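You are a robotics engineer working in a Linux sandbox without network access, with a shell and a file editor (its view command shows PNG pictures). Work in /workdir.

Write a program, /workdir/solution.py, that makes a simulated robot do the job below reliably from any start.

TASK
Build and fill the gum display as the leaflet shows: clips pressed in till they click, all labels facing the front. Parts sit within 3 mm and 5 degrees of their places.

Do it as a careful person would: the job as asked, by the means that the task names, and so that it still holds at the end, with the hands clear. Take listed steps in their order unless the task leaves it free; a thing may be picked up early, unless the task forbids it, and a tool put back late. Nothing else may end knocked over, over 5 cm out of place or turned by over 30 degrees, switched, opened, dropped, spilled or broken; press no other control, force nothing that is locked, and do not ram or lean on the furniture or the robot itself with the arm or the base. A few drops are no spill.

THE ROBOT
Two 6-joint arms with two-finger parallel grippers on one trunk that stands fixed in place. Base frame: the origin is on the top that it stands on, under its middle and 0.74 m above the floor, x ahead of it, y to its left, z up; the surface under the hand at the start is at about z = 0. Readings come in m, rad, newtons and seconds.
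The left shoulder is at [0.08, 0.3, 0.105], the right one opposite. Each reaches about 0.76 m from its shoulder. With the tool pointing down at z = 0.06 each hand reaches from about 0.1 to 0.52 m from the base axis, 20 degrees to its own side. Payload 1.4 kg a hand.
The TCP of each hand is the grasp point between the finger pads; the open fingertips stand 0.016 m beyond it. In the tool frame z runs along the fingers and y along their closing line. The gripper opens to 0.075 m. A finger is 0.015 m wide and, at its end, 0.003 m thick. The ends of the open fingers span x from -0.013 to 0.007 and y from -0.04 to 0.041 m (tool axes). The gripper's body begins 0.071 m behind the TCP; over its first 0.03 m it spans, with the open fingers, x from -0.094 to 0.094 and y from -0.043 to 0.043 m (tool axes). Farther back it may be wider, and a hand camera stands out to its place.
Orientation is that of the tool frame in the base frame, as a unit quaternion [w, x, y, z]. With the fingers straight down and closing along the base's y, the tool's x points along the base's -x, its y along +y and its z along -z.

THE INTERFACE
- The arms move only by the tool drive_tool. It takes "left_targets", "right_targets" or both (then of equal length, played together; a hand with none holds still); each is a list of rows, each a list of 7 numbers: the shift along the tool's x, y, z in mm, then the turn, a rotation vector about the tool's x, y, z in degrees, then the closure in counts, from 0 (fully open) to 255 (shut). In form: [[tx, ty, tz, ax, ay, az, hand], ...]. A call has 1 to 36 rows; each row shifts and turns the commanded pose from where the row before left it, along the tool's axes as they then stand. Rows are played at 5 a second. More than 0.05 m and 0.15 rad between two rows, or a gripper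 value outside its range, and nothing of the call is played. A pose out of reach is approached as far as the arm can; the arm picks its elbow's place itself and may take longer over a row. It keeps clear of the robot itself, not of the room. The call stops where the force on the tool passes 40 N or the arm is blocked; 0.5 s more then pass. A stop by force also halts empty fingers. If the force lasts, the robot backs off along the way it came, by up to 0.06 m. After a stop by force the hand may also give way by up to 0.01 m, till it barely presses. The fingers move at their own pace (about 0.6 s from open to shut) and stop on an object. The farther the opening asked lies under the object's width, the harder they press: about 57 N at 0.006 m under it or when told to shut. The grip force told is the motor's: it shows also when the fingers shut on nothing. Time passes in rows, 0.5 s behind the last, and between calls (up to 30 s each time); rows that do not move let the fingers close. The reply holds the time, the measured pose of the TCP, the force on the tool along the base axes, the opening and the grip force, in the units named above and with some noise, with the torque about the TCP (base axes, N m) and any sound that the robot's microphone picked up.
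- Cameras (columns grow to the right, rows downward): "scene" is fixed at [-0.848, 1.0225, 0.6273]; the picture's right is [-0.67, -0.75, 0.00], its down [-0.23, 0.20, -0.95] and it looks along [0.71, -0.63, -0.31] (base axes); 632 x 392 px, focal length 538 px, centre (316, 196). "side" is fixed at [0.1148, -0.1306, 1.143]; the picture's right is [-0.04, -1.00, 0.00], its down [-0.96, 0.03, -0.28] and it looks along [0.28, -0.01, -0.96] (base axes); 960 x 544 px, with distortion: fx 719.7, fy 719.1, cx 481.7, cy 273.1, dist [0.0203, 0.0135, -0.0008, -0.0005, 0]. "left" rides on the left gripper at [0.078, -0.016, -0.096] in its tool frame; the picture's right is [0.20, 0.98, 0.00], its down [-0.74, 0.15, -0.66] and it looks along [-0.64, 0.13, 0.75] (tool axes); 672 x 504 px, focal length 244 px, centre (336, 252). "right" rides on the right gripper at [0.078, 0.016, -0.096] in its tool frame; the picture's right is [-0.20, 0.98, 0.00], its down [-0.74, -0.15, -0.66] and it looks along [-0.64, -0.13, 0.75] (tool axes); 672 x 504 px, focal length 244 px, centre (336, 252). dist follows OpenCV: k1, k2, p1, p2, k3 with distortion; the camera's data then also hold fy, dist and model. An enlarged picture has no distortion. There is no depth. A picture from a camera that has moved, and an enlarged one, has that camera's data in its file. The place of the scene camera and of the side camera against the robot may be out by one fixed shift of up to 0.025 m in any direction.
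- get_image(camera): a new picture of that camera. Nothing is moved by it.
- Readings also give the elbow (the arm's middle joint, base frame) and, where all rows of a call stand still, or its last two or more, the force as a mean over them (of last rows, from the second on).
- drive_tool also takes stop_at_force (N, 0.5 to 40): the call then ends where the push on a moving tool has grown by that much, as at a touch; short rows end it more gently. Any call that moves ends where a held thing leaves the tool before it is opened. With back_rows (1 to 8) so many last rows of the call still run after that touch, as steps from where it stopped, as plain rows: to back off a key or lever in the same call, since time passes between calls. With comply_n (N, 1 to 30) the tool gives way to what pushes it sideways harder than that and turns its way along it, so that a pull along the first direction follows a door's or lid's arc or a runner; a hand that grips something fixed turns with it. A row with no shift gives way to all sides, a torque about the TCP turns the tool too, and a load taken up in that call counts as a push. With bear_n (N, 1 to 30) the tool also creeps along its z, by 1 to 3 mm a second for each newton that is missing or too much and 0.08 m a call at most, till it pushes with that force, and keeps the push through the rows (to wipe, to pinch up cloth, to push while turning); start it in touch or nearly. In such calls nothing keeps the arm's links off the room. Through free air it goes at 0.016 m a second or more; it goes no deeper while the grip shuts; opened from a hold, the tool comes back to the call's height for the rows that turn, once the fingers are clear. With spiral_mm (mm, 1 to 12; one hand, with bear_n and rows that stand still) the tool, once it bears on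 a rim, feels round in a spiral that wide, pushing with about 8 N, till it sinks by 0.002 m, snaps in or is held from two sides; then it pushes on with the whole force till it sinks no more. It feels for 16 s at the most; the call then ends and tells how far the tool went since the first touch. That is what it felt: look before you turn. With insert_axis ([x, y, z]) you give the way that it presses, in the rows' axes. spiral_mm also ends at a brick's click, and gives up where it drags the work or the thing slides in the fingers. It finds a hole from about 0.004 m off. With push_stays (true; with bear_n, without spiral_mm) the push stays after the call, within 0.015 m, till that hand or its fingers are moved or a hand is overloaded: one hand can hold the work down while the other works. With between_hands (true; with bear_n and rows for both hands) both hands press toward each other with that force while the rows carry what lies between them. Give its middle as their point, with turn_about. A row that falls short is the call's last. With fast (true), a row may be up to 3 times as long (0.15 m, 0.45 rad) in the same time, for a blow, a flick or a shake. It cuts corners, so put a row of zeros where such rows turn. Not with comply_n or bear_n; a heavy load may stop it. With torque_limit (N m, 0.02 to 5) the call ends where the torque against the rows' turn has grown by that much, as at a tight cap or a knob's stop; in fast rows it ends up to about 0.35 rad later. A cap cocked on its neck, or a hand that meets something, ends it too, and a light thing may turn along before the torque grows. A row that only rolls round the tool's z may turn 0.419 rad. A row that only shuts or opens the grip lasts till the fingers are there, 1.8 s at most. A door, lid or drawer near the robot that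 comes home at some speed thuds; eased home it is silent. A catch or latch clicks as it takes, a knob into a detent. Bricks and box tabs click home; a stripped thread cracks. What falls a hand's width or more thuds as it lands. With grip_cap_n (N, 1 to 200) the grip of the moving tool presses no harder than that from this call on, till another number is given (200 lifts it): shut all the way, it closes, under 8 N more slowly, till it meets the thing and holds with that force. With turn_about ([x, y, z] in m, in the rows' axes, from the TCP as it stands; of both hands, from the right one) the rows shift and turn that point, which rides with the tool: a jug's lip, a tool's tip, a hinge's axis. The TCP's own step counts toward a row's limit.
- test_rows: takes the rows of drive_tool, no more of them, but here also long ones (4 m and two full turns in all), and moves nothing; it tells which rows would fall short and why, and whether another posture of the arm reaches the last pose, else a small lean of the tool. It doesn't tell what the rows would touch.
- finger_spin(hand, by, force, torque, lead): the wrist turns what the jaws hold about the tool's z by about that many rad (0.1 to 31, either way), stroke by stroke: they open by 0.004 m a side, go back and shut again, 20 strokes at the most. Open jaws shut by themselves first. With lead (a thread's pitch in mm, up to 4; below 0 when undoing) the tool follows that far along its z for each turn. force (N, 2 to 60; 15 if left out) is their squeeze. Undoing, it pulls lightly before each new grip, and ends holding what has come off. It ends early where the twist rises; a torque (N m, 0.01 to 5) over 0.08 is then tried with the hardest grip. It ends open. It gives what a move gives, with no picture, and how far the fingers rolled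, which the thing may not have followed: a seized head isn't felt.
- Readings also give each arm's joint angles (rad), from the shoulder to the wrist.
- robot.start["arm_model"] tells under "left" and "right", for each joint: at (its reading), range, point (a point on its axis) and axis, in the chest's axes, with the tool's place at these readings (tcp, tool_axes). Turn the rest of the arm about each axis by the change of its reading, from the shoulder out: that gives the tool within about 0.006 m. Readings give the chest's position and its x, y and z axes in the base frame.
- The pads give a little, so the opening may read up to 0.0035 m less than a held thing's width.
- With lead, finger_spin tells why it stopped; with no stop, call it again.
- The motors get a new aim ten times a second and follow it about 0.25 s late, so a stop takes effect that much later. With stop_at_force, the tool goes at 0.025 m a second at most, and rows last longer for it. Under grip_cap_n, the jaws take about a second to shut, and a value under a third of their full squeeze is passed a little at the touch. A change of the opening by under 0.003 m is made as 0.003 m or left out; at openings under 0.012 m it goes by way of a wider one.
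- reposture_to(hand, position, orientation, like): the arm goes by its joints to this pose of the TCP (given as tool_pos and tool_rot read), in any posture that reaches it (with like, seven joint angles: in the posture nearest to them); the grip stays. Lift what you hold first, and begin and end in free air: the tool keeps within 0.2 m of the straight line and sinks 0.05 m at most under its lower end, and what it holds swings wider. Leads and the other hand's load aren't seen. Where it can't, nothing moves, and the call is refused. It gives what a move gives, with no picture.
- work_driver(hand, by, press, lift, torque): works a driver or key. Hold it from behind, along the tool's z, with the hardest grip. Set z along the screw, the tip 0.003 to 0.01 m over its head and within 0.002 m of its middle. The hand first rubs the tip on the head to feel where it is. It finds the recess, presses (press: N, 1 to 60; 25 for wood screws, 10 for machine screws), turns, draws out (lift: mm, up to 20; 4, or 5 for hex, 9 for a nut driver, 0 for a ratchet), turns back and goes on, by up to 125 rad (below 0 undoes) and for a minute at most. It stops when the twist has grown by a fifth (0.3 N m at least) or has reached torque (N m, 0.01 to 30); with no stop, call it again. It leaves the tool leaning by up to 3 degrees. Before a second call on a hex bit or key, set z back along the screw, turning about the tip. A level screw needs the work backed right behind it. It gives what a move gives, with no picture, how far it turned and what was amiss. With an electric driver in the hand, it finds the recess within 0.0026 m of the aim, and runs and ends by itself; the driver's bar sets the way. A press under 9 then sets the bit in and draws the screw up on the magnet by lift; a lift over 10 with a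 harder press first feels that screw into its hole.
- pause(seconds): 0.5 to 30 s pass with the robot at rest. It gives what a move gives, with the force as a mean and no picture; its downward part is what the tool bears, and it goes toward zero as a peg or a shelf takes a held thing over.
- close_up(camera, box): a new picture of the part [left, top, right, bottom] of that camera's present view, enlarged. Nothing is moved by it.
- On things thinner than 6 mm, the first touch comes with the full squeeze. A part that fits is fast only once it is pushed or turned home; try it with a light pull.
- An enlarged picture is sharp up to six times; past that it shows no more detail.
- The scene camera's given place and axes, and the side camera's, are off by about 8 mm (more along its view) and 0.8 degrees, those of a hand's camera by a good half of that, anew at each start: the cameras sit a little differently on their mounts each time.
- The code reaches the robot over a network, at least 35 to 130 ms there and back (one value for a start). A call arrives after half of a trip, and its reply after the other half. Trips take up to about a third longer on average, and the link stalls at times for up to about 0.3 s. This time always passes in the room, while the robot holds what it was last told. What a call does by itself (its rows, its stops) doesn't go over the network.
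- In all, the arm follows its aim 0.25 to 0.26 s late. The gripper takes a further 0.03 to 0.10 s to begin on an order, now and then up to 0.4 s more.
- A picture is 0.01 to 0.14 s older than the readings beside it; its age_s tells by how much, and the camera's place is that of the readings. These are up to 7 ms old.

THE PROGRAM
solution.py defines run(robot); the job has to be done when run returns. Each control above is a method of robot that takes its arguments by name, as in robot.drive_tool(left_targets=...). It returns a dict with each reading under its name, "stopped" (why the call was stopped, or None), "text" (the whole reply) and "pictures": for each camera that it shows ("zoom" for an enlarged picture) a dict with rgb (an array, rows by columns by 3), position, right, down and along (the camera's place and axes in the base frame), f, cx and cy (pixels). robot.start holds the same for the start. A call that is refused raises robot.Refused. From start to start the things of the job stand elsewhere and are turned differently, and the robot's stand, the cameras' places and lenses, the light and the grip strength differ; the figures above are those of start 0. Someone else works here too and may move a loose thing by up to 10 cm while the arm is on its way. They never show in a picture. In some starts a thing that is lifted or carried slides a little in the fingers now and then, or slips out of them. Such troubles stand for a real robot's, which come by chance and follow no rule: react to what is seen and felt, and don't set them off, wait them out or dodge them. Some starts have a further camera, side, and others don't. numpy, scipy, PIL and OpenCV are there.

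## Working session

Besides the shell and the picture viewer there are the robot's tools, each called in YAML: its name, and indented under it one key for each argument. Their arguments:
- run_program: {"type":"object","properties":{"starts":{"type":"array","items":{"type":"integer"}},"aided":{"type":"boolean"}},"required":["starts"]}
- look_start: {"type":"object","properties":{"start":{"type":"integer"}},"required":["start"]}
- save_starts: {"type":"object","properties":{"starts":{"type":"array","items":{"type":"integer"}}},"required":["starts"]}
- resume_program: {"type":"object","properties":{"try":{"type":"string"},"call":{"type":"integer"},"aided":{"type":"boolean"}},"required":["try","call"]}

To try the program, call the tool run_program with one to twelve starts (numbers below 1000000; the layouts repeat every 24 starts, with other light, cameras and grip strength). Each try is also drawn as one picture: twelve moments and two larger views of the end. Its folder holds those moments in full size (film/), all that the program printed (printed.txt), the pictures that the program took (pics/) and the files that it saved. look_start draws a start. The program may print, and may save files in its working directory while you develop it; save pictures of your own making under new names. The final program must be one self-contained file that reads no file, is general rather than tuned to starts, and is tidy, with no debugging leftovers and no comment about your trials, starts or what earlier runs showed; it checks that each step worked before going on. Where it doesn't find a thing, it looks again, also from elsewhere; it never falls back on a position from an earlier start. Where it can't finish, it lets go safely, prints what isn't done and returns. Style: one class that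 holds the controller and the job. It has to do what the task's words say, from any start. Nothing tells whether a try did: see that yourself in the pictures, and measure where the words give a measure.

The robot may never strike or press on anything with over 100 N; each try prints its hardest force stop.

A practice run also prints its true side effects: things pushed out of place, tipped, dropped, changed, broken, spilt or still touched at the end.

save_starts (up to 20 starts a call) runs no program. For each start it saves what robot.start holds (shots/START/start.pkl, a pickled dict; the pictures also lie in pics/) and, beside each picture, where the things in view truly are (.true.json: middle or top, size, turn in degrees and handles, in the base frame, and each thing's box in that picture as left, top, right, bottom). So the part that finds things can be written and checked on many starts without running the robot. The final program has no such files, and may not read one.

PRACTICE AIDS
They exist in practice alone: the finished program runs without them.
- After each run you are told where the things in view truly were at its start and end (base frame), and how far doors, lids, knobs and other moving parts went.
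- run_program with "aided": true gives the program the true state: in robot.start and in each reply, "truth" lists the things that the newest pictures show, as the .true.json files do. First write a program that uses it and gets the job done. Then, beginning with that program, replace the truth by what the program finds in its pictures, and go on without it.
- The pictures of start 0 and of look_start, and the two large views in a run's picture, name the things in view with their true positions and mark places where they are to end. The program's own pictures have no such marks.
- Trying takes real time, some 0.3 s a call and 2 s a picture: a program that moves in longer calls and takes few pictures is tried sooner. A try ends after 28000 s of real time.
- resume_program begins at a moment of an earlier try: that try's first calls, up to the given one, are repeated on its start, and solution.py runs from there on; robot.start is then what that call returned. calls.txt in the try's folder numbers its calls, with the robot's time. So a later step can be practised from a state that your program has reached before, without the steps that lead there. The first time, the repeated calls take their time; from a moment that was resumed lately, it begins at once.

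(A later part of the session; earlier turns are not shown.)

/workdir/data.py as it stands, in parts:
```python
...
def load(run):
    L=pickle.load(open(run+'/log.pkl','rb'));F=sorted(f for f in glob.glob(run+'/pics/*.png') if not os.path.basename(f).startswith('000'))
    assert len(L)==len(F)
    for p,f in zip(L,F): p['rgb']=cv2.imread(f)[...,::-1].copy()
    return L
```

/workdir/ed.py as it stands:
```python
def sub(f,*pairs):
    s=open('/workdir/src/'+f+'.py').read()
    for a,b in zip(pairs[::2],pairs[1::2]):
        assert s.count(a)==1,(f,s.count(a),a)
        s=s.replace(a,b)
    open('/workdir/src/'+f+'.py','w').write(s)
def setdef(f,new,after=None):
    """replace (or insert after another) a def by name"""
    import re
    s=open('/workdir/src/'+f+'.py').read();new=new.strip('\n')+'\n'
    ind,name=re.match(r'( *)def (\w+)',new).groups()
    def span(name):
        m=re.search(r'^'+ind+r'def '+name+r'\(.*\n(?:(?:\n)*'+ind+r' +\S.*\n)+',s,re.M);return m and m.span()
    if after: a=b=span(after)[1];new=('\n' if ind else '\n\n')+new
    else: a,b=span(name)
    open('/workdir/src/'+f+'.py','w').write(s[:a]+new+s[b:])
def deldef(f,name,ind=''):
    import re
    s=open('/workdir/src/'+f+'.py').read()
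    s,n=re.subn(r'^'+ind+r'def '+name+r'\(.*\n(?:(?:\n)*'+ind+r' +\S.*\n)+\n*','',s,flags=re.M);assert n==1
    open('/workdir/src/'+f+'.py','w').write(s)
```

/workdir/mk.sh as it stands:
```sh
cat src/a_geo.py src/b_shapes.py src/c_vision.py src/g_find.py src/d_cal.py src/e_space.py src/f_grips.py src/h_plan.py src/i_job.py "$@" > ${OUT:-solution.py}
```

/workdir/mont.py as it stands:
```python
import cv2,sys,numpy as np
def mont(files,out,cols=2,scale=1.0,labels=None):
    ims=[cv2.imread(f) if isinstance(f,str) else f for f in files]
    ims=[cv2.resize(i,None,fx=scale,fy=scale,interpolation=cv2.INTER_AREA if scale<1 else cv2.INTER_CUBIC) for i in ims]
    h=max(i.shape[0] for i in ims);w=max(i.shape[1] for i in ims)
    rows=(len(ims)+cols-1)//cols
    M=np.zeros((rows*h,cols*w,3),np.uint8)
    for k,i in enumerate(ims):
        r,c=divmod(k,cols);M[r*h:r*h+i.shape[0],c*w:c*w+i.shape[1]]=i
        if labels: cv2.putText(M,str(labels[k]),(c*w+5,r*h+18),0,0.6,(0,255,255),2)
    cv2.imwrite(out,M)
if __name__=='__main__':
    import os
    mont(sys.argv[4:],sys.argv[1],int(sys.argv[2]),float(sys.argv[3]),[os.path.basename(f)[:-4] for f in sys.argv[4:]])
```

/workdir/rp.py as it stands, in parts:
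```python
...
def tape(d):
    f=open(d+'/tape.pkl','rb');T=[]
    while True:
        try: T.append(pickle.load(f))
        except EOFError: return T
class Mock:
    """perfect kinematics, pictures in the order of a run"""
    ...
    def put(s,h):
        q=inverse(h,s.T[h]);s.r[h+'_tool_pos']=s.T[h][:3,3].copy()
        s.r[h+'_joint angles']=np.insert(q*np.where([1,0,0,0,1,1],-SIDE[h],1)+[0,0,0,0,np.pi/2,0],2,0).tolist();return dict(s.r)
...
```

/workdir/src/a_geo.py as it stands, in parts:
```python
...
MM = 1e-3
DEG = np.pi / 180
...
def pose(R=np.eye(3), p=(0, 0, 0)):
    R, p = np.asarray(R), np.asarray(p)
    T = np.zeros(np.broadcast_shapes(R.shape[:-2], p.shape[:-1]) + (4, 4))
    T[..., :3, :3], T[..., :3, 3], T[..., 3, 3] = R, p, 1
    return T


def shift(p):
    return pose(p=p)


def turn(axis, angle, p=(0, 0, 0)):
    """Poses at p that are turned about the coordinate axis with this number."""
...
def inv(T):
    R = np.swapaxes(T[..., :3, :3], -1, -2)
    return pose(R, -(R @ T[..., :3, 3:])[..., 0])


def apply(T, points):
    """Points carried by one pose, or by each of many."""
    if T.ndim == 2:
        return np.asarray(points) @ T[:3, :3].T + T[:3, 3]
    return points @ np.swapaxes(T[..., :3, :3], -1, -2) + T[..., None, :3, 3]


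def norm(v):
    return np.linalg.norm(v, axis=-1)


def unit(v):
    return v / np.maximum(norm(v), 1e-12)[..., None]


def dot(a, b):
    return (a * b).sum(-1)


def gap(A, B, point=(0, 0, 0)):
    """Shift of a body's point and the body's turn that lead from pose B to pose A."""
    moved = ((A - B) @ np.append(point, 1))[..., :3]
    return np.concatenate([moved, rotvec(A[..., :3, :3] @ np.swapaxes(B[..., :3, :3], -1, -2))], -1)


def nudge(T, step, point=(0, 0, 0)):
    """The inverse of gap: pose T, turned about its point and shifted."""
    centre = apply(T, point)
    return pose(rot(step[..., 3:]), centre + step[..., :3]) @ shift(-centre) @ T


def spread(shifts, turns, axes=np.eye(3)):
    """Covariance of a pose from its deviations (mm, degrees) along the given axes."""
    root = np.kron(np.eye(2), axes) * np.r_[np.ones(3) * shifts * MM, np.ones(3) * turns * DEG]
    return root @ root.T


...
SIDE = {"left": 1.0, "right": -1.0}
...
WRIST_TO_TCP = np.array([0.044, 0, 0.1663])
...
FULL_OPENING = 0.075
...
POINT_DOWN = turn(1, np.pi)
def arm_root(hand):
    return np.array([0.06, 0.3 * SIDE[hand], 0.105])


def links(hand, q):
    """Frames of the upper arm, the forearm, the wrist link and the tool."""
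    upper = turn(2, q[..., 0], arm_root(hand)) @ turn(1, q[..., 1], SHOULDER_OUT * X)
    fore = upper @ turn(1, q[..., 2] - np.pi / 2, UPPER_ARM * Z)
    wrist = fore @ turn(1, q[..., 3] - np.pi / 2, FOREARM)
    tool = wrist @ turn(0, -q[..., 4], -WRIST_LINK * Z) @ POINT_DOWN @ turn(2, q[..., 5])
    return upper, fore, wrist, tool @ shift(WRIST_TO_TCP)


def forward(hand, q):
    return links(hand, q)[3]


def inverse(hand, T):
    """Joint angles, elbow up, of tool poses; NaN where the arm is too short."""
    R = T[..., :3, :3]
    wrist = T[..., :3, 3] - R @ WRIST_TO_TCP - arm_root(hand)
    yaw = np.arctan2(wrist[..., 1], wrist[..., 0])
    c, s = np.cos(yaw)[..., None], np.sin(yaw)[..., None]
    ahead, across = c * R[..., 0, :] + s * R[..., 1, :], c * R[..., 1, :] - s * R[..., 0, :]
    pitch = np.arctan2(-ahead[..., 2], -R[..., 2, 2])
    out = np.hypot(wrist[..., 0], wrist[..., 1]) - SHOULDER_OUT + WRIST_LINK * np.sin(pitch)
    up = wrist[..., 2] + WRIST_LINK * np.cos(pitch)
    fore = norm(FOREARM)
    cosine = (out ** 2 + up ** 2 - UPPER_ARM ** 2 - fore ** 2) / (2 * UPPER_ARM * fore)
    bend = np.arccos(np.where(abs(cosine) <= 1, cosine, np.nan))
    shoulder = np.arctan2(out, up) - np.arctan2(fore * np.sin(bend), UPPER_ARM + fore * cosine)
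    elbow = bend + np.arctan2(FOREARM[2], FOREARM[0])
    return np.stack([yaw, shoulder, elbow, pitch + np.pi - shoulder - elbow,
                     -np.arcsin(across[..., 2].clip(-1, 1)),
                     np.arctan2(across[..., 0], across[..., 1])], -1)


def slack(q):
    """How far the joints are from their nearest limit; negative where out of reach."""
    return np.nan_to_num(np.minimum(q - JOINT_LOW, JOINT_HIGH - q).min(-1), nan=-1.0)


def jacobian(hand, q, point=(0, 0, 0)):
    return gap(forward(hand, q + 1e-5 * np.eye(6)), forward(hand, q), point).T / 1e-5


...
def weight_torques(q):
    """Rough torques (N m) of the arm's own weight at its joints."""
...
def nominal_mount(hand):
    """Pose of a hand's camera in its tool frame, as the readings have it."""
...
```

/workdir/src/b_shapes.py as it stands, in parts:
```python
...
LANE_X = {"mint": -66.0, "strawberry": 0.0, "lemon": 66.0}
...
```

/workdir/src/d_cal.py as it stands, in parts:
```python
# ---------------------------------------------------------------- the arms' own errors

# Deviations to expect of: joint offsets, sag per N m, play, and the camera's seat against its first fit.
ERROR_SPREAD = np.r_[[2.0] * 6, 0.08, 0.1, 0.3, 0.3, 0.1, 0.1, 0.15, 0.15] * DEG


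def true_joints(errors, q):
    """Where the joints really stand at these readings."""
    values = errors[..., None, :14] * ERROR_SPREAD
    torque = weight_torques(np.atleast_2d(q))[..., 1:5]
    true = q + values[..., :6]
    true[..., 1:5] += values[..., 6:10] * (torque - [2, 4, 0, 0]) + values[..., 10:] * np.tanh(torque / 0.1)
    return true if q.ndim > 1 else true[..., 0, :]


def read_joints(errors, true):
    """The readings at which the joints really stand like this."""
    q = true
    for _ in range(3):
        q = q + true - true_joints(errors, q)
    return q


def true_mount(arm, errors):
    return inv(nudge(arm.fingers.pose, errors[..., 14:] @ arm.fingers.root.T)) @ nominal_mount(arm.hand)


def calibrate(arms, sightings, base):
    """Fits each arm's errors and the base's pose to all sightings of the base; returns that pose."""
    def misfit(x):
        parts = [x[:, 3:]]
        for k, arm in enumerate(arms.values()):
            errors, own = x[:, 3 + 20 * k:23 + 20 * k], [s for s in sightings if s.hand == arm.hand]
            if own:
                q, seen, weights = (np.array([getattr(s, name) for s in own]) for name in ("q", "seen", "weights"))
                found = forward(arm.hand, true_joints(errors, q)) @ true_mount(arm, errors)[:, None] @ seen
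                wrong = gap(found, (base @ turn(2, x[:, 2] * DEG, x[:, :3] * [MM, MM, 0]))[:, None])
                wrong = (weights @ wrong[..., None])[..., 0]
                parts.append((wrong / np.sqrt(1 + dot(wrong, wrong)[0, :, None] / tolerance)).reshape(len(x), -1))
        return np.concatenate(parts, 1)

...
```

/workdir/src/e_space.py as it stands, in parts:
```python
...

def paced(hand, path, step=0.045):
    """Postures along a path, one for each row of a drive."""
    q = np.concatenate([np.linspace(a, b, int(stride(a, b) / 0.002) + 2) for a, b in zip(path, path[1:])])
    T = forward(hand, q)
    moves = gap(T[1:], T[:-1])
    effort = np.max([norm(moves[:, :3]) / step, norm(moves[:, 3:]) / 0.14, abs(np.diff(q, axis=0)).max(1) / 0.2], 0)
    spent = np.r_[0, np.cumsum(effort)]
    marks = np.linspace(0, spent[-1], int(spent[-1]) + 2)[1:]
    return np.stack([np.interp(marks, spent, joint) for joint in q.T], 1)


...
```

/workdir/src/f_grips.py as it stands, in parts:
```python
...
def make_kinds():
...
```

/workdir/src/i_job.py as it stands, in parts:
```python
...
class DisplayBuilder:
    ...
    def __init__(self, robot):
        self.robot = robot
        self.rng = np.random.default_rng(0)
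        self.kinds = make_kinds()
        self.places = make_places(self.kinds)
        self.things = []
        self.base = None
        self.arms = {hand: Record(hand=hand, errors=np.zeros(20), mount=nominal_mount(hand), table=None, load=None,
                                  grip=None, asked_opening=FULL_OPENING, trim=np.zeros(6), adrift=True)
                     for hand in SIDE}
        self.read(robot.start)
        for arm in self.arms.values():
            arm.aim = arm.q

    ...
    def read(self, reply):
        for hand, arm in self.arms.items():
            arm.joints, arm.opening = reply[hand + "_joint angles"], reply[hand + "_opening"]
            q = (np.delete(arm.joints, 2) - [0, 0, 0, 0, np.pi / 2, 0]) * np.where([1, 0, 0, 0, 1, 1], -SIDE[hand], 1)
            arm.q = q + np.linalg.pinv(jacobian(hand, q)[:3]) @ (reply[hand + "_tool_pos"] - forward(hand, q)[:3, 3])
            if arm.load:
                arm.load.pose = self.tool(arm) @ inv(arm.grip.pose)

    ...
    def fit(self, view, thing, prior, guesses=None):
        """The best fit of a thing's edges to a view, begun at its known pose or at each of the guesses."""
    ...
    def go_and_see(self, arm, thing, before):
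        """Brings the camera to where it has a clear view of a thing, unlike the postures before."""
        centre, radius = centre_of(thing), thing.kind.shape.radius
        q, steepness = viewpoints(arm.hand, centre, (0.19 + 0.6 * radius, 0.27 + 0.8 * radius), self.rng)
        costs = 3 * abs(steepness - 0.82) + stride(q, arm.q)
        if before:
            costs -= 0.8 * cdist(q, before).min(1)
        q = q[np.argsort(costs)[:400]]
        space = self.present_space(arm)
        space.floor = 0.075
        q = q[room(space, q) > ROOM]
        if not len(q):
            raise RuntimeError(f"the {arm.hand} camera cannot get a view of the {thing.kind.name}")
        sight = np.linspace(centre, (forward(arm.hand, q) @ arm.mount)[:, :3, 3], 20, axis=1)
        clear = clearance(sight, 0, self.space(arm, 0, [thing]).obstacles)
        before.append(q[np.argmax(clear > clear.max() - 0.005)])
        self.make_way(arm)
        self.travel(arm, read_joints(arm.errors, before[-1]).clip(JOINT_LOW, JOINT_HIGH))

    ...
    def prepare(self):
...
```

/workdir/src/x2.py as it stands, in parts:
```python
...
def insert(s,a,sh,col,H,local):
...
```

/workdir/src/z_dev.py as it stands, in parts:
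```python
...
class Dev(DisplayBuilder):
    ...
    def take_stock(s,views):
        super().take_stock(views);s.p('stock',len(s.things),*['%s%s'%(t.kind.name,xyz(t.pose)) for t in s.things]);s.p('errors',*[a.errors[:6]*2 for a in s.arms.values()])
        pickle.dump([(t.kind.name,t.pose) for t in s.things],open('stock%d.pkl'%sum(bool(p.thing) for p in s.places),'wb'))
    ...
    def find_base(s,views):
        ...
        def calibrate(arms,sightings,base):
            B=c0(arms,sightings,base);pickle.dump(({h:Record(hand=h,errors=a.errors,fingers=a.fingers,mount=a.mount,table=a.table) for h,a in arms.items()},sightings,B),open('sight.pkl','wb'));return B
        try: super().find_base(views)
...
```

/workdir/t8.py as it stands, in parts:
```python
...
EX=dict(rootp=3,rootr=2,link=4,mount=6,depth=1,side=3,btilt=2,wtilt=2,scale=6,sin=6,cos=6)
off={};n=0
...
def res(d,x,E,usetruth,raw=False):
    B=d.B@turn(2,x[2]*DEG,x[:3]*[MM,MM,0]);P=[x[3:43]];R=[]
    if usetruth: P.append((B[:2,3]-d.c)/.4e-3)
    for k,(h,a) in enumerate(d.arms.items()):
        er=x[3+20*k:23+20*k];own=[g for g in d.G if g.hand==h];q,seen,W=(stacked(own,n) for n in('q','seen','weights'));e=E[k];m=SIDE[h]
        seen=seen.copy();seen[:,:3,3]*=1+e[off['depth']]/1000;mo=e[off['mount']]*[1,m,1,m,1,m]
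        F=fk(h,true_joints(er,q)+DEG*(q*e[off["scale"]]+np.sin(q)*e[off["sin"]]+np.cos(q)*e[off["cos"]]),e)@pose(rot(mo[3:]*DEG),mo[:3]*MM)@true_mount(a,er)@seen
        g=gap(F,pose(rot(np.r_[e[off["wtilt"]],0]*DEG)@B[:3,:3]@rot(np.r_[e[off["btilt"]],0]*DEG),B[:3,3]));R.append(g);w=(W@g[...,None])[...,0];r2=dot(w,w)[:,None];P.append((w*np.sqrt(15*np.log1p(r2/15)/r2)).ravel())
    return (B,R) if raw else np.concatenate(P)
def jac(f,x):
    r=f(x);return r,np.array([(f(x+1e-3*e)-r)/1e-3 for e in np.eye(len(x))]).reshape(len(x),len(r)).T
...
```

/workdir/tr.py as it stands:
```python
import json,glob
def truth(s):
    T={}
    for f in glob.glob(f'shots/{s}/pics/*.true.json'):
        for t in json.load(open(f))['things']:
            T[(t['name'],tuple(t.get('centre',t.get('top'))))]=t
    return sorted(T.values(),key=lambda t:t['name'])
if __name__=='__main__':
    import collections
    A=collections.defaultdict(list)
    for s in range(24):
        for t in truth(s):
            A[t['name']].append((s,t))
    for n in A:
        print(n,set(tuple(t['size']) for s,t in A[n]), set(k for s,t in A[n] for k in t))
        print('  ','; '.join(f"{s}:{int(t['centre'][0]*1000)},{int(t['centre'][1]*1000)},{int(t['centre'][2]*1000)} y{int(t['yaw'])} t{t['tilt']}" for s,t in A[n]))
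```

```bash
cd /workdir && export OMP_NUM_THREADS=1 OPENBLAS_NUM_THREADS=1 && cat > t9.py <<'EOF'
__name__='x';exec(open('/workdir/t8.py').read())
for d in D:
    T=tape('runs/018_start%d'%d.s);E=[]
    for nm,k,r in T:
        if 'left_opening' in r:
            for h in SIDE:
                q=(np.delete(r[h+'_joint angles'],2)-[0,0,0,0,np.pi/2,0])*np.where([1,0,0,0,1,1],-SIDE[h],1);E.append((r[h+'_tool_pos']-forward(h,q)[:3,3])*1e3)
    x=np.r_[0,0,0,d.arms['left'].errors,d.arms['right'].errors]
    def f(y):
        E=np.zeros((2,n));E[:,:5]=y[43:].reshape(2,5);return res(d,y,E,True)
    r=least_squares(f,np.r_[x,np.zeros(10)],max_nfev=15);r0=res(d,x,np.zeros((2,n)),False)
    print(d.s,np.abs(E).max(0),T[0][2]['chest position'],'free %.0f'%(r0@r0),r.x[43:].round(1),'%.0f'%(2*r.cost))
EOF
time python t9.py; grep "fit . base" runs/018_start17/log.txt
```

```text
12 [0.65 0.51 1.15] [0.0002, 0.0001, 0.105] free 137 [ 5.5  0.2 -0.9  0.3 -0.7 10.9  0.3 -1.8  0.2 -1.1] 48
13 [0.54 0.57 0.87] [-0.0, 0.0002, 0.105] free 212 [-23.   -1.7   5.    0.4  -0.5   3.   -0.4   0.7   0.2  -0.8] 79
14 [0.51 0.55 0.94] [-0.0001, -0.0001, 0.1049] free 200 [-1.6  2.   1.1  0.2 -1.2  3.9 -3.3 -1.   0.3 -0.5] 55
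15 [0.49 0.42 0.59] [-0.0, -0.0, 0.1052] free 147 [12.8  5.8  0.6  0.1 -0.6 -2.1 -6.9 -1.1 -0.1 -1.5] 56
16 [0.47 0.6  0.54] [0.0, 0.0, 0.105] free 221 [ 8.5 -0.9 -0.4  0.1 -0.9  0.8 -0.7  1.5  0.2 -1. ] 62
17 [0.47 0.34 0.55] [-0.0001, -0.0002, 0.1052] free 221 [-12.1   7.6   1.2  -0.   -0.5  15.1  -1.9  -0.6   0.1  -1. ] 107
18 [0.6  0.46 0.48] [0.0002, 0.0001, 0.1048] free 200 [ 2.6  1.3  1.2  0.3 -1.1 -2.7  4.2  0.9  0.3 -1.1] 52
19 [0.5  0.49 0.72] [-0.0001, 0.0, 0.1049] free 194 [11.2  3.1  0.9 -0.5 -0.6 10.6  2.1 -0.6  0.3 -1.3] 79
20 [0.61 0.55 0.74] [0.0001, -0.0, 0.1051] free 167 [ 7.7 -1.7 -0.4  0.2 -0.9  2.2  0.9  1.   0.2 -0.9] 52
21 [0.5  0.52 0.5 ] [-0.0, 0.0001, 0.105] free 146 [-1.7  4.2  0.8  0.3 -1.   1.5 -2.1 -1.7  0.2 -0.9] 61
22 [0.5  0.55 0.72] [-0.0, -0.0001, 0.1051] free 133 [-16.2   4.4   6.1   0.2  -0.3   2.6   0.5   1.8   0.3  -1.1] 82
23 [0.66 0.52 0.48] [-0.0001, -0.0001, 0.1051] free 216 [ 1.4  0.9  2.7  0.4 -1.1  4.  -3.7  2.6  0.  -1.4] 74
39 61s    fit l base q0.79 [-7.2  2.3 -6.  -0.3  3.6 -5. ] sd [0.1 0.5 0.4 0.1 0.1 0.1]
39 61s    fit l base q0.91 [  2.1  -5.5 -18.8   1.9   3.2   2.6] sd [0.1 0.2 0.4 0.1 0.1 0.1]
39 61s    fit l base q0.92 [  7.   -3.3 -20.9   3.4   1.3  -4.8] sd [0.1 0.1 0.4 0.2 0.2 0.1]
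39 61s    fit r base q0.60 [ 10.3   6.8 -14.6  -2.4  -0.8 -95.8] sd [0.1 0.6 0.6 0.1 0.1 0.1]
39 61s    fit r base q0.91 [ 2.2 -3.3  0.4 -1.4 -3.   1. ] sd [0.1 0.2 0.4 0.1 0.2 0.1]
39 61s    fit r base q0.89 [-3.9 -3.8  9.2  1.3 -3.   1.2] sd [0.2 0.1 0.5 0.3 0.3 0.1]
39 61s    fit r base q0.90 [-11.7  -7.3   8.9   3.6  -1.1   0.9] sd [0.1 0.2 0.5 0.3 0.3 0.1]
39 61s    fit r base q0.87 [ 2.1 -7.4 15.2  6.  -3.2  0.8] sd [0.2 0.2 0.5 0.3 0.3 0.1]
42 74s    fit l base q0.92 [ 1.7 -0.9  3.4 -0.9  0.3  0.2] sd [0.  0.1 0.1 0.  0.  0. ]
44 80s    fit l base q0.89 [ 0.7 -1.1  1.4 -0.1  0.  -0.3] sd [0.  0.  0.1 0.  0.  0. ]
46 83s    fit l base q0.92 [4.1 1.5 3.2 0.6 0.  0.4] sd [0.1 0.  0.1 0.  0.  0. ]
48 89s    fit l base q0.91 [ 1.6  0.9  1.2 -0.1  0.4  0.2] sd [0.1 0.  0.1 0.  0.  0. ]
50 91s    fit l base q0.93 [ 2.2 -0.6  2.7 -0.2 -0.3  0.3] sd [0.  0.  0.1 0.  0.  0. ]
53 97s    fit r base q0.90 [-0.4  2.8  1.1  0.1  0.5  0.1] sd [0.1 0.  0.1 0.1 0.  0. ]
55 103s    fit r base q0.88 [ 3.1  1.1  2.6 -0.1 -0.2 -0.2] sd [0.  0.1 0.1 0.  0.1 0. ]
57 105s    fit r base q0.91 [ 7.9  0.9  0.6  0.6  0.5 -0.7] sd [0.  0.1 0.1 0.1 0.  0. ]
59 110s    fit r base q0.92 [ 3.8  0.7  1.2  0.6  0.5 -0.7] sd [0.1 0.  0.1 0.  0.  0. ]
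61 114s    fit r base q0.92 [ 1.2  2.5  0.9  0.7  0.4 -0.3] sd [0.1 0.  0.1 0.1 0.  0. ]
real	0m4.767s
user	0m4.710s
sys	0m0.043s
```

```bash
cd /workdir && export OMP_NUM_THREADS=1 OPENBLAS_NUM_THREADS=1 && sed -i 's/wtilt=2/wtilt=3/; s/np.r_\[e\[off\["wtilt"\]\],0\]/e[off["wtilt"]]/' t8.py && cat > t9.py <<'EOF'
__name__='x';exec(open('/workdir/t8.py').read())
def per(pri,base={}):
    idx=np.concatenate([np.arange(n)[off[k]] for k in pri]+[[]]).astype(int);sd=np.concatenate([np.ones(EX[k])*v for k,v in pri.items()]+[[]]);C=[];V=[];Ab=[]
    E0=np.zeros((2,n))
    for k,v in base.items(): E0[:,off[k]]=v
    for d in D:
        for ut in (True,False):
            def f(y):
                E=E0.copy();E[:,idx]+=y[43:].reshape(2,-1)*sd;return np.r_[res(d,y,E,ut),y[43:]]
            y=np.r_[0,0,0,d.arms['left'].errors,d.arms['right'].errors,np.zeros(2*len(idx))]
            for it in range(5): r,J=jac(f,y);y-=np.linalg.lstsq(J,r,rcond=None)[0]
            if ut: C.append((r@r,np.linalg.slogdet(J.T@J)[1]));V+=list(y[43:].reshape(2,-1)*sd)
            else: Ab.append(norm((d.B@shift(y[:3]*[MM,MM,0]))[:2,3]-d.c)*1e3)
    C=np.array(C);print(pri,'chi %.0f ev %.0f'%(C[:,0].sum(),C.sum()),'abs',np.array(Ab).round(),'\n    mean',np.mean(V,0),'sd',np.std(V,0),flush=True)
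if len(sys.argv)>1:
  b=dict(rootr=[.2,-.9])
  per({});per({},b)
  for p in (dict(scale=1),dict(sin=1,cos=1),dict(rootp=8),dict(link=3),dict(side=.7),dict(mount=[3,3,3,1,1,1]),dict(depth=10),dict(wtilt=1)): per(p,b)
EOF
time python t9.py 1
```

```text
{} chi 3209 ev 4578 abs [ 8. 15.  7.  4.  5. 15.  6.  9.  4.  4. 12.  4.] 
    mean [] sd []
{} chi 2540 ev 3953 abs [10. 15.  6.  4.  6. 14.  5. 11.  5.  5. 11.  4.] 
    mean [] sd []
{'scale': 1} chi 2275 ev 4212 abs [10. 15.  7.  4.  5. 14.  5. 11.  5.  5. 11.  5.] 
    mean [ 0.03  0.04 -0.01 -0.02 -0.18  0.02] sd [0.36 0.61 0.27 0.47 0.29 0.06]
{'sin': 1, 'cos': 1} chi 2154 ev 4302 abs [10. 15.  7.  4.  5. 14.  5. 11.  5.  5. 11.  5.] 
    mean [ 0.06  0.08 -0.14  0.04 -0.23  0.01 -0.02  0.04  0.03  0.04  0.04 -0.03] sd [0.43 0.6  0.49 0.63 0.29 0.12 0.4  0.29 0.35 0.38 0.32 0.3 ]
{'rootp': 8} chi 991 ev 2748 abs [ 8. 11.  3.  2.  5. 10.  5.  9.  5.  3.  8.  2.] 
    mean [1.31 0.73 0.78] sd [6.53 3.77 1.68]
{'link': 3} chi 2309 ev 3906 abs [10. 15.  7.  4.  6. 14.  7. 11.  5.  4. 11.  5.] 
    mean [ 0.01  0.19  0.63 -0.45] sd [2.62 0.91 2.1  1.15]
{'side': 0.7} chi 2368 ev 4021 abs [10. 15.  7.  3.  6. 14.  5. 10.  5.  5. 11.  5.] 
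    mean [ 0.03 -0.04  0.02] sd [0.49 0.3  0.2 ]
{'mount': [3, 3, 3, 1, 1, 1]} chi 2089 ev 3944 abs [10. 15.  5.  3.  5. 15.  3. 12.  5.  5. 11.  5.] 
    mean [ 0.42 -0.09  0.48 -0.2   0.1   0.23] sd [0.53 0.7  3.73 0.09 0.14 0.4 ]
{'depth': 10} chi 2178 ev 3688 abs [10. 14.  6.  3.  5. 14.  4. 12.  5.  5. 10.  5.] 
    mean [-0.14] sd [11.14]
{'wtilt': 1} chi 1825 ev 3549 abs [10. 16.  6.  2.  6. 16.  4.  9.  5.  6. 15.  6.] 
    mean [ 0.19 -0.14 -0.  ] sd [0.43 0.36 0.57]
real	0m40.424s
user	0m40.381s
sys	0m0.030s
```

```bash
cd /workdir && export OMP_NUM_THREADS=1 OPENBLAS_NUM_THREADS=1 && sed -i 's/if ut: C.append/if ut: YS.append(y.copy());C.append/; s/^def per(/YS=[]\ndef per(/' t9.py && cat > t10.py <<'EOF'
exec(open('/workdir/t9.py').read())
b=dict(rootr=[.2,-.9])
per(dict(rootp=[15,15,15],depth=10),b)
for d,y in zip(D,YS):
    for k,h in enumerate(SIDE):
        er=y[3+20*k:23+20*k];e=y[43+4*k:47+4*k]*[15,15,15,10];print(d.s,h[0],(er[:14]*ERROR_SPREAD/DEG).round(2),e.round(1))
per(dict(rootp=[10,10,3],depth=10),{})
per(dict(rootp=[10,10,3],rootr=.3),b)
per(dict(rootp=[10,10,3],link=2),b)
per(dict(rootp=[10,10,3],scale=.3),b)
EOF
time python t10.py
```

```text
{'rootp': [15, 15, 15], 'depth': 10} chi 939 ev 2842 abs [ 6. 12.  5.  2.  4.  6.  7.  7.  3.  6.  9.  3.] 
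    mean [ 1.64  0.23  0.02 -2.63] sd [7.34 3.2  1.63 1.99]
12 l [ 0.2   0.43  0.01  1.56 -0.21  1.23  0.02 -0.    0.18  0.24  0.   -0.    0.01  0.26] [ 4.7 -2.  -2.1 -3.6]
12 r [ 0.11  0.37  0.18  2.68  0.02  1.08 -0.02 -0.01  0.    0.12 -0.    0.    0.01  0.18] [11.1  0.8 -2.6 -1.4]
13 l [-0.52  0.35  0.64 -6.24  0.58  2.37  0.07  0.06  0.34  0.33  0.    0.   -0.08  0.13] [-17.4   2.1   3.6  -2.1]
13 r [-0.93  0.27  0.54  1.04  0.06 -0.6   0.03 -0.01  0.28  0.43  0.    0.    0.    0.2 ] [ 1.2 -5.3 -0.3 -4.5]
14 l [ 0.42  0.36  0.31 -1.17  0.54  1.58  0.05  0.06  0.29  0.11  0.    0.   -0.    0.14] [-4.5 -1.3  0.7 -3.6]
14 r [ 0.36  0.12 -0.15  1.39  0.26 -4.    0.05  0.03  0.07  0.35 -0.   -0.    0.01  0.25] [ 5.7 -1.3 -2.7 -1.5]
15 l [ 0.4  -0.    0.45  1.76  0.87  1.19  0.05  0.02  0.09  0.21 -0.    0.    0.01  0.24] [ 6.1  0.1 -0.7 -1.2]
15 r [ 1.35  0.36  0.17 -0.25  3.06 -1.42  0.01 -0.01  0.24 -0.1   0.   -0.    0.07  0.05] [ 0.3 -0.5 -2.3 -5.8]
16 l [ 0.3  -0.03  0.82  1.34 -0.82  0.94  0.03  0.05  0.19  0.15 -0.    0.    0.01  0.21] [ 5.4 -4.9 -0.6 -3.1]
16 r [0.86 0.41 0.45 0.22 2.03 2.11 0.03 0.04 0.24 0.21 0.   0.   0.   0.15] [ 4.2  1.6  0.7 -5.1]
17 l [-0.34  0.18 -0.13 -3.55  1.56 -1.65 -0.01 -0.01  0.14  0.13 -0.   -0.   -0.02  0.15] [-10.1   6.3  -0.4  -6.4]
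17 r [-0.33  0.35  1.03  3.75  0.33 -3.04 -0.02 -0.01  0.31  0.22 -0.01  0.    0.02  0.13] [15.3 -1.6 -0.3 -0.7]
18 l [ 0.47  0.52  0.23  0.76  0.3  -0.68  0.04  0.06  0.26  0.09  0.    0.    0.    0.15] [ 1.3 -0.2  0.4 -1.8]
18 r [-0.14  0.61  0.26 -1.21 -1.51  0.52 -0.03 -0.03  0.44  0.14  0.    0.    0.01  0.12] [-1.9  4.5  0.6 -3.2]
19 l [ 1.39  0.17  0.68  3.09  1.91 -0.15  0.03 -0.    0.25  0.22 -0.    0.    0.01  0.22] [ 5.3 -0.6  0.9 -2.7]
19 r [ 0.38  0.62  0.38  2.01 -2.53 -3.99 -0.01  0.06  0.25 -0.01  0.    0.    0.03  0.07] [12.5  7.1  0.9  2.1]
20 l [ 0.31  0.4   0.3   2.41 -1.36  1.62  0.03  0.03  0.22  0.19  0.    0.    0.01  0.15] [ 4.7 -4.1 -1.1 -2. ]
20 r [ 0.48  0.3   0.43  0.25 -0.42 -0.59  0.04 -0.    0.22  0.29  0.    0.   -0.    0.15] [ 3.3  2.7 -0.2 -2. ]
21 l [ 0.35  0.3  -0.02 -0.7   1.36  0.99  0.07 -0.    0.08  0.11  0.   -0.   -0.    0.06] [-4.3  2.6  1.3  1.6]
21 r [-0.03  0.7  -0.61  1.33  0.21 -1.42  0.03  0.04  0.31  0.28  0.   -0.    0.01  0.17] [ 2.2 -0.4 -2.1 -1.2]
22 l [-0.35  0.39  0.54 -3.74 -0.18 -5.04  0.04  0.02  0.03  0.2   0.    0.   -0.02  0.11] [-12.5   5.1   3.   -3.9]
22 r [-0.32  0.29  0.43  0.26 -0.67 -1.15  0.03  0.05  0.3   0.18  0.    0.    0.1   0.21] [ 2.7 -1.2  0.4 -3.3]
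23 l [ 0.02  0.71 -0.03 -0.03 -0.54  2.9   0.04 -0.01  0.28  0.1   0.   -0.   -0.    0.17] [-0.5 -1.7  1.4 -4. ]
23 r [ 0.46  0.07  1.31  0.    1.21 -2.15  0.06  0.    0.33  0.2  -0.    0.   -0.    0.05] [ 4.9 -2.1  2.1 -3.9]
{'rootp': [10, 10, 3], 'depth': 10} chi 1999 ev 3719 abs [ 4. 11.  3.  3.  4.  8.  8.  6.  6.  5.  9.  2.] 
    mean [ 0.41 -0.76  0.38 -3.74] sd [6.74 3.49 1.47 2.76]
{'rootp': [10, 10, 3], 'rootr': 0.3} chi 859 ev 2694 abs [ 7. 11.  3.  1.  4.  9.  5.  9.  4.  3.  8.  1.] 
    mean [ 1.3   0.62  0.66 -0.02 -0.02] sd [6.85 3.5  1.37 0.14 0.25]
{'rootp': [10, 10, 3], 'link': 2} chi 955 ev 2795 abs [ 7. 11.  2.  1.  5.  8.  5.  8.  4.  3.  8.  2.] 
    mean [ 1.28  0.71  0.4  -0.27  0.24  0.16 -0.22] sd [6.85 3.58 1.   0.64 0.62 0.7  0.61]
{'rootp': [10, 10, 3], 'scale': 0.3} chi 915 ev 2895 abs [ 7. 11.  2.  1.  5.  8.  5.  8.  4.  3.  7.  2.] 
    mean [ 1.35  0.57  0.39  0.04  0.04  0.01 -0.05 -0.17 -0.  ] sd [6.76 3.49 1.18 0.06 0.06 0.09 0.1  0.1  0.03]
real	0m25.763s
user	0m25.469s
sys	0m0.069s
```

```bash
cd /workdir && cp -r src old/src2 && grep -n "forward(\|inverse(\|links(\|jacobian(\|arm_root\|lean_per_newton(\|paced(\|arm_balls(\|link_solids(\|viewpoints(\|\.hand" src/[a-i]_*.py | grep -v line_jac | cut -d: -f1,2,3- | sed 's/src\///; s/  */ /g' | cut -c1-150 | wc -l
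```

```text
73
```

```bash
cd /workdir && export OMP_NUM_THREADS=1 OPENBLAS_NUM_THREADS=1 && cat > t10.py <<'EOF'
exec(open('/workdir/t9.py').read())
b=dict(rootr=[.2,-.9])
per(dict(rootp=[15,15,15],rootr=.4),b)
for p in [(.2,.3,.05),(.35,.3,.05),(.5,.3,.05),(.35,.1,.05),(.25,0,.05),(.35,.5,.05),(.35,.3,.15)]:
    E=[]
    for d,y in zip(D,YS):
        for k,h in enumerate(SIDE):
            er=y[3+20*k:23+20*k];e=np.zeros(n);e[:5]=y[43+5*k:48+5*k]*[15,15,15,.4,.4]+[0,0,0,.2,-.9];T=shift(np.array(p)*[1,SIDE[h],1])@POINT_DOWN
            E.append(gap(fk(h,true_joints(er,inverse(h,T)),e),T)*U*[1,SIDE[h],1,SIDE[h],1,SIDE[h]])
    print(p,np.mean(E,0).round(1),np.std(E,0).round(1))
EOF
time python t10.py
```

```text
{'rootp': [15, 15, 15], 'rootr': 0.4} chi 833 ev 2797 abs [ 5. 13.  4.  2.  3.  8.  6.  7.  4.  6.  9.  4.] 
    mean [ 1.13  0.64  0.84 -0.02 -0.02] sd [7.57 3.07 1.79 0.16 0.27]
(0.2, 0.3, 0.05) [-1.2  1.3  1.6  0.1  0.2 -0.8] [3.4 1.7 0.8 1.2 2.3 1.9]
(0.35, 0.3, 0.05) [-1.4  1.4  2.2  0.1  0.3 -0.8] [3.4 1.1 0.8 1.2 2.3 1.9]
(0.5, 0.3, 0.05) [-1.1  1.4  2.   0.1  0.4 -0.8] [3.2 1.7 1.7 1.2 2.2 1.9]
(0.35, 0.1, 0.05) [-0.9  3.2  0.6  0.8  0.2 -0.8] [1.4 5.4 1.1 1.6 2.  1.9]
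(0.25, 0, 0.05) [-0.1  4.1 -1.4  1.1 -0.1 -0.8] [3.1 7.6 1.4 2.  1.6 1.9]
(0.35, 0.5, 0.05) [-0.8 -0.4  1.7 -0.5  0.1 -0.8] [3.9 5.  1.1 1.5 2.1 1.9]
(0.35, 0.3, 0.15) [-1.5  1.1  2.2  0.1  0.3 -0.8] [3.2 1.1 0.8 1.2 2.3 1.9]
real	0m5.579s
user	0m5.320s
sys	0m0.060s
```

```bash
cd /workdir && export OMP_NUM_THREADS=1 OPENBLAS_NUM_THREADS=1 && python - <<'EOF'
from ed import *
import re
def rs(f,*pairs):
    s=open('src/'+f+'.py').read()
    for a,b in zip(pairs[::2],pairs[1::2]):
        s,n=re.subn(a,b,s);assert n,a
    open('src/'+f+'.py','w').write(s)
FN=r'\b(links|forward|inverse|jacobian|lean_per_newton|paced|arm_balls|link_solids)'
rs('a_geo',FN+r'\(hand,',r'\1(root,')
sub('a_geo','''    return np.array([0.06, 0.3 * SIDE[hand], 0.105])''','''    """The pose of an arm's first joint, as the readings have it."""
    return shift([0.06, 0.3 * SIDE[hand], 0.105])''','turn(2, q[..., 0], arm_root(hand))','root @ turn(2, q[..., 0])',
'''    R = T[..., :3, :3]
    wrist = T[..., :3, 3] - R @ WRIST_TO_TCP - arm_root(hand)''','''    T = inv(root) @ T
    R = T[..., :3, :3]
    wrist = T[..., :3, 3] - R @ WRIST_TO_TCP''')
setdef('e_space','''
def viewpoints(arm, target, distances, rng, count=3000):
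    """Random postures in which the hand's camera sees a point from above, beyond the fingertips."""
    bearing = np.arctan2(*(target - arm.root[:3, 3])[1::-1])
    pitch, lean, roll, across, down, distance = rng.uniform([-1.7, -1.1, -2, -0.6, -0.6, distances[0]],
                                                            [0.2, 1.1, 2, 0.6, -0.3, distances[1]], (count, 6)).T
    T = turn(2, bearing) @ turn(1, pitch) @ turn(0, lean) @ POINT_DOWN @ turn(2, roll)
    seen = unit(np.c_[across, down, np.ones(count)]) * distance[:, None]
    T[:, :3, 3] = target - (T @ arm.mount @ shift(seen))[:, :3, 3]
    steepness = ((T @ arm.mount)[:, 2, 3] - target[2]) / distance
    q = inverse(arm.root, T)
    keep = (slack(read_joints(arm.errors, q)) > 0.08) & (steepness > 0.6)
    return q[keep], steepness[keep]
''')
rs('e_space',FN+r'\(hand,',r'\1(root,',r'space\.hand','space.root',r'shift\(arm_root\(hand\) \* ','shift(arm_root(hand)[:3, 3] * ',r'def paced\(root, ','def paced(',r'    T = forward\(root, q\)\n    moves','    T = forward(np.eye(4), q)\n    moves')
rs('h_plan',r'inverse\(arm.hand','inverse(arm.root')
rs('i_job',r'paced\(arm.hand, ','paced(',FN+r'\((arm|other|each)\.hand,',r'\1(\2.root,',
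r'T = forward\(arm.root, np.r_\[\[arm.aim\]','T = forward(arm_root(arm.hand), np.r_[[arm.aim]',r'T = forward\(arm.root, q\)\n','T = forward(arm_root(arm.hand), q)\n',
r'q=inverse\(arm.root, pose','q=inverse(arm_root(arm.hand), pose',r'Record\(hand=arm.hand, tool','Record(root=arm.root, tool')
sub('i_job','''            arm.q = q + np.linalg.pinv(jacobian(hand, q)[:3]) @ (reply[hand + "_tool_pos"] - forward(hand, q)[:3, 3])
''','''            rounding = reply[hand + "_tool_pos"] - forward(arm_root(hand), q)[:3, 3]
            arm.q = q + np.linalg.pinv(jacobian(arm_root(hand), q)[:3]) @ rounding
''','''Record(hand=hand, errors=np.zeros(20), mount=nominal_mount(hand), table=None, load=None,
                                  grip=None, asked_opening=FULL_OPENING, trim=np.zeros(6), adrift=True)''',
'''Record(hand=hand, errors=np.zeros(ERROR_COUNT), root=arm_root(hand), mount=nominal_mount(hand),
                                  table=None, load=None, grip=None, asked_opening=FULL_OPENING, trim=np.zeros(6),
                                  adrift=True)''')
open('src/d_cal.py','w').write('''# ---------------------------------------------------------------- the arms' own errors

# Deviations to expect of the joints' offsets, their sag per N m, the wrist's play, and the root's place and tilt.
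# An arm's errors are in these units; six more tell how its camera's seat differs from its first fit.
ERROR_SPREAD = np.r_[np.array([0.7, 0.7, 0.7, 2.5, 2, 2.5, 0.03, 0.03, 0.1, 0.15, 0.08]) * DEG,
                     [15 * MM] * 3, 0.4 * DEG, DEG]
ERROR_COUNT = len(ERROR_SPREAD) + 6
USUAL_SAG = np.array([0.03, 0.02, 0.22, 0.2]) * DEG
USUAL_PLAY = 0.16 * DEG


def true_joints(errors, q):
    """Where the joints really stand at these readings."""
    values = errors[..., None, :-6] * ERROR_SPREAD
    torque = weight_torques(np.atleast_2d(q))[..., 1:5]
    true = q + values[..., :6]
    true[..., 1:5] += (values[..., 6:10] + USUAL_SAG) * (torque - [2, 4, 0, 0])
    true[..., 3:5] += (values[..., 10:11] + USUAL_PLAY) * np.tanh(torque[..., 2:] / 0.1)
    return true if q.ndim > 1 else true[..., 0, :]


def read_joints(errors, true):
    """The readings at which the joints really stand like this."""
    q = true
    for _ in range(3):
        q = q + true - true_joints(errors, q)
    return q


def true_root(hand, errors):
    values = errors[..., 11:16] * ERROR_SPREAD[11:]
    return arm_root(hand) @ turn(0, values[..., 3], values[..., :3]) @ turn(1, values[..., 4])


def true_mount(arm, errors):
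    return inv(nudge(arm.fingers.pose, errors[..., -6:] @ arm.fingers.root.T)) @ nominal_mount(arm.hand)


def calibrate(arms, sightings, base):
    """Fits each arm's errors and the base's pose to all sightings of the base; returns that pose.

    In front of its shoulder, each TCP is taken to be within a few millimetres of its reading.
    """
    def misfit(x):
        parts = [x[:, 3:]]
        for (hand, arm), errors in zip(arms.items(), np.split(x[:, 3:], 2, 1)):
            root, own = true_root(hand, errors)[:, None], [s for s in sightings if s.hand == hand]
            ahead = shift([(reach, 0.25 * SIDE[hand], 0.05) for reach in (0.25, 0.45)]) @ POINT_DOWN
            wrong = (forward(root, true_joints(errors, inverse(arm_root(hand), ahead))) - ahead)[..., :3, 3]
            parts.append(wrong.reshape(len(x), -1) / (3 * MM))
            if own:
                q, seen, weights = (stacked(own, name) for name in ("q", "seen", "weights"))
                found = forward(root, true_joints(errors, q)) @ true_mount(arm, errors)[:, None] @ seen
                wrong = gap(found, (base @ turn(2, x[:, 2] * DEG, x[:, :3] * [MM, MM, 0]))[:, None])
                wrong = (weights @ wrong[..., None])[..., 0]
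                parts.append((wrong / np.sqrt(1 + dot(wrong, wrong)[0, :, None] / tolerance)).reshape(len(x), -1))
        return np.concatenate(parts, 1)

    x = np.concatenate([np.zeros(3), *(arm.errors for arm in arms.values())])
    for tolerance in (1e3, 100, 30, 15, 15):
        rows = misfit(x + 1e-3 * np.eye(len(x) + 1, len(x), -1))
        x -= np.linalg.lstsq((rows[1:] - rows[0]).T / 1e-3, rows[0], rcond=None)[0]
    for arm, errors in zip(arms.values(), np.split(x[3:], 2)):
        arm.errors, arm.root, arm.mount = errors, true_root(arm.hand, errors), true_mount(arm, errors)
    return base @ turn(2, x[2] * DEG, x[:3] * [MM, MM, 0])


def sighting(view, fit, centre):
    """A fit of the base, kept in the camera's frame and weighted by how far it can be trusted."""
    lever = np.eye(6)
    lever[:3, 3:] = np.cross(fit.pose[:3, :3] @ centre, np.eye(3)).T
    J = jacobian(arm_root(view.hand), view.q, apply(inv(view.tool), fit.pose[:3, 3]))
    covariance = 4 * lever @ fit.covariance @ lever.T + (0.07 * DEG) ** 2 * J @ J.T + spread(0.3, 0.05)
    return Record(hand=view.hand, q=view.q, seen=inv(view.pose) @ fit.pose,
                  weights=np.linalg.inv(np.linalg.cholesky(covariance)))


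''')
deldef('h_plan','stacked')
setdef('a_geo','''
def stacked(records, name):
    return np.array([getattr(record, name) for record in records])
''','dot')
EOF
cat > t11.py <<'EOF'
exec(open('/workdir/rp.py').read())
for d in sorted(glob.glob('runs/018_*')):
    s=int(d.split('start')[1]);arms,G,B=pickle.load(open(d+'/sight.pkl','rb'));t=[t for t in truth(s%24) if t['name']=='display base'][0]
    for a in arms.values(): a.errors=np.zeros(ERROR_COUNT)
    B=calibrate(arms,G,B)
    E=np.array([gap(forward(a.root,true_joints(a.errors,g.q))@a.mount@g.seen,B)*U for g in G[-10:] for a in [arms[g.hand]]])
    print(s,((B[:2,3]-t['centre'][:2])*1e3).round(1),'%.1f'%(np.arctan2(B[1,0],B[0,0])/DEG-t['yaw']),np.sqrt((E**2).mean(0)))
EOF
python t11.py
```

```text
12 [-0.1 -0.4] -0.3 [0.84 0.51 0.22 0.06 0.1  0.16]
13 [1.4 2.8] -0.1 [0.73 0.74 0.56 0.11 0.06 0.09]
14 [-0.4  0.5] -0.5 [0.74 0.72 0.41 0.07 0.08 0.11]
15 [-0.5 -0.8] -0.5 [0.56 0.49 0.35 0.09 0.11 0.09]
16 [0.1 0.2] 0.1 [0.72 0.58 0.51 0.13 0.09 0.13]
17 [0.7 3.7] -0.6 [1.57 0.66 0.53 0.12 0.09 0.16]
18 [ 0.1 -1. ] 0.5 [0.81 0.57 0.37 0.17 0.1  0.14]
19 [ 1.8 -0.4] 0.2 [0.63 0.54 0.46 0.11 0.12 0.12]
20 [ 1.1 -2.2] 0.5 [0.66 0.66 0.21 0.07 0.09 0.1 ]
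21 [0.7 0.9] -0.2 [0.72 0.78 0.53 0.09 0.1  0.12]
22 [1.6 0.9] 0.1 [0.79 1.22 1.02 0.13 0.11 0.2 ]
23 [ 0.3 -0.7] 0.3 [0.79 0.77 0.58 0.17 0.09 0.15]
```

```bash
cd /workdir
sed -i '1a import os;os.environ["OMP_NUM_THREADS"]=os.environ["OPENBLAS_NUM_THREADS"]="1"' rp.py && sed -i 's/viewpoints(arm.hand,/viewpoints(arm,/' src/i_job.py && sed -i 's/errors=a.errors,fingers/errors=a.errors,root=a.root,fingers/; s/a.errors\[:6\]\*2/a.errors[:6]*ERROR_SPREAD[:6]\/DEG/' src/z_dev.py && cat > ck.py <<'EOF'
# stock vs truth; with R as first argument: replay the survey first
exec(open('/workdir/rp.py').read())
K=make_kinds();cv2.setNumThreads(1)
N={'display base':'base','header sign':'sign','lane divider':'divider','front rail':'rail','pusher':'pusher','mint price ticket':'mint ticket',**{f+' gum pot':f+' pot' for f in LANE_X}}
A=sys.argv[1:];rep=A[0]=='R'
for d in A[rep:]:
    s=int(d.split('start')[1])
    if rep:
        w='/workdir/worlds/%d'%s;os.makedirs(w,exist_ok=True);os.chdir(w);make_stations=lambda *a:None
        Dev(Mock('/workdir/'+d,s%24)).prepare();os.chdir('/workdir');d=w
    if not os.path.exists(d+'/stock0.pkl'): continue
    S=pickle.load(open(d+'/stock0.pkl','rb'));out=[]
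    for t in truth(s%24):
        n=N.get(t['name'],t['name']);c=[((apply(T,K[m].shape.centre)-t['centre'])*1e3,T) for m,T in S if m==n]
        if not c: out.append('NO '+n);continue
        e,T=min(c,key=lambda c:norm(c[0]))
        if n=='base': out.insert(0,'base %s'%e.round())
        elif norm(e)>8 or abs(e[2])>5: out.append('%s %s'%(n,e.round()))
        if n=='sign' and np.cos(np.arctan2(T[1,0],T[0,0])-t['yaw']*DEG)<.99: out.append('SIGNYAW')
    print(s,len(S),*out,flush=True)
EOF
time (python ck.py R runs/018_start{12,13,14,15,16,17} & python ck.py R runs/018_start{18,19,20,21,22,23}; wait)
```

```text
Traceback (most recent call last):
  File "/workdir/ck.py", line 10, in <module>
    Dev(Mock('/workdir/'+d,s%24)).prepare();os.chdir('/workdir');d=w
    ~~~~~~~~~~~~~~~~~~~~~~~~~~~~~~~~~~~~~^^
  File "/tmp/dev_13325.py", line 1801, in prepare
    self.drive(arm, paced(path))
    ~~~~~~~~~~^^^^^^^^^^^^^^^^^^
  File "/tmp/dev_13325.py", line 1858, in drive
    try: return super().drive(arm,Q)
                ~~~~~~~~~~~~~^^^^^^^
  File "/tmp/dev_13325.py", line 1271, in drive
    reply = self.robot.drive_tool(**{arm.hand + "_targets": rows.tolist()})
  File "/tmp/dev_13325.py", line 1845, in call
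    try: r=getattr(s.robot,name)(**k)
           ~~~~~~~~~~~~~~~~~~~~~^^^^^
  File "<string>", line 31, in drive_tool
  File "<string>", line 24, in put
  File "/tmp/dev_13325.py", line 135, in inverse
    T = inv(root) @ T
        ~~~^^^^^^
  File "/tmp/dev_13325.py", line 53, in inv
    R = np.swapaxes(T[..., :3, :3], -1, -2)
                    ~^^^^^^^^^^^^^
TypeError: string indices must be integers, not 'tuple'
Traceback (most recent call last):
  File "/workdir/ck.py", line 10, in <module>
    Dev(Mock('/workdir/'+d,s%24)).prepare();os.chdir('/workdir');d=w
    ~~~~~~~~~~~~~~~~~~~~~~~~~~~~~~~~~~~~~^^
  File "/tmp/dev_13326.py", line 1801, in prepare
    self.drive(arm, paced(path))
    ~~~~~~~~~~^^^^^^^^^^^^^^^^^^
  File "/tmp/dev_13326.py", line 1858, in drive
    try: return super().drive(arm,Q)
                ~~~~~~~~~~~~~^^^^^^^
  File "/tmp/dev_13326.py", line 1271, in drive
    reply = self.robot.drive_tool(**{arm.hand + "_targets": rows.tolist()})
  File "/tmp/dev_13326.py", line 1845, in call
    try: r=getattr(s.robot,name)(**k)
           ~~~~~~~~~~~~~~~~~~~~~^^^^^
  File "<string>", line 31, in drive_tool
  File "<string>", line 24, in put
  File "/tmp/dev_13326.py", line 135, in inverse
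    T = inv(root) @ T
        ~~~^^^^^^
  File "/tmp/dev_13326.py", line 53, in inv
    R = np.swapaxes(T[..., :3, :3], -1, -2)
                    ~^^^^^^^^^^^^^
TypeError: string indices must be integers, not 'tuple'

real	0m3.320s
user	0m6.438s
sys	0m0.103s
```

```bash
cd /workdir && sed -i 's/q=inverse(h,s.T\[h\])/q=inverse(arm_root(h),s.T[h])/' rp.py && cat >> rp.py <<'EOF'
def _hook(t,e,tb): print('EXC',t.__name__,e,*['\n  %s:%d %s'%(f.name,f.lineno,f.line) for f in traceback.extract_tb(tb)[-4:]])
sys.excepthook=_hook
EOF
time (python ck.py R runs/018_start{12,13,14,15,16,17} & python ck.py R runs/018_start{18,19,20,21,22,23}; wait)
```

```text
18 23 base [ 0. -1.  0.]
12 23 base [-0. -0.  0.] SIGNYAW mint pot [174.  72.   0.]
19 23 base [ 2. -0.  0.] mint pot [-25. -22. -15.]
13 23 base [1. 3. 0.] mint pot [321. 102. -15.]
20 23 base [ 1. -2.  0.]
14 23 base [-0.  0.  0.]
21 23 base [1. 1. 0.]
15 23 base [-0. -1.  0.]
22 23 base [2. 1. 0.]
16 23 base [0. 0. 0.]
23 23 base [ 0. -1.  0.]
17 23 base [1. 4. 0.]
real	1m55.225s
user	3m44.636s
sys	0m0.908s
```

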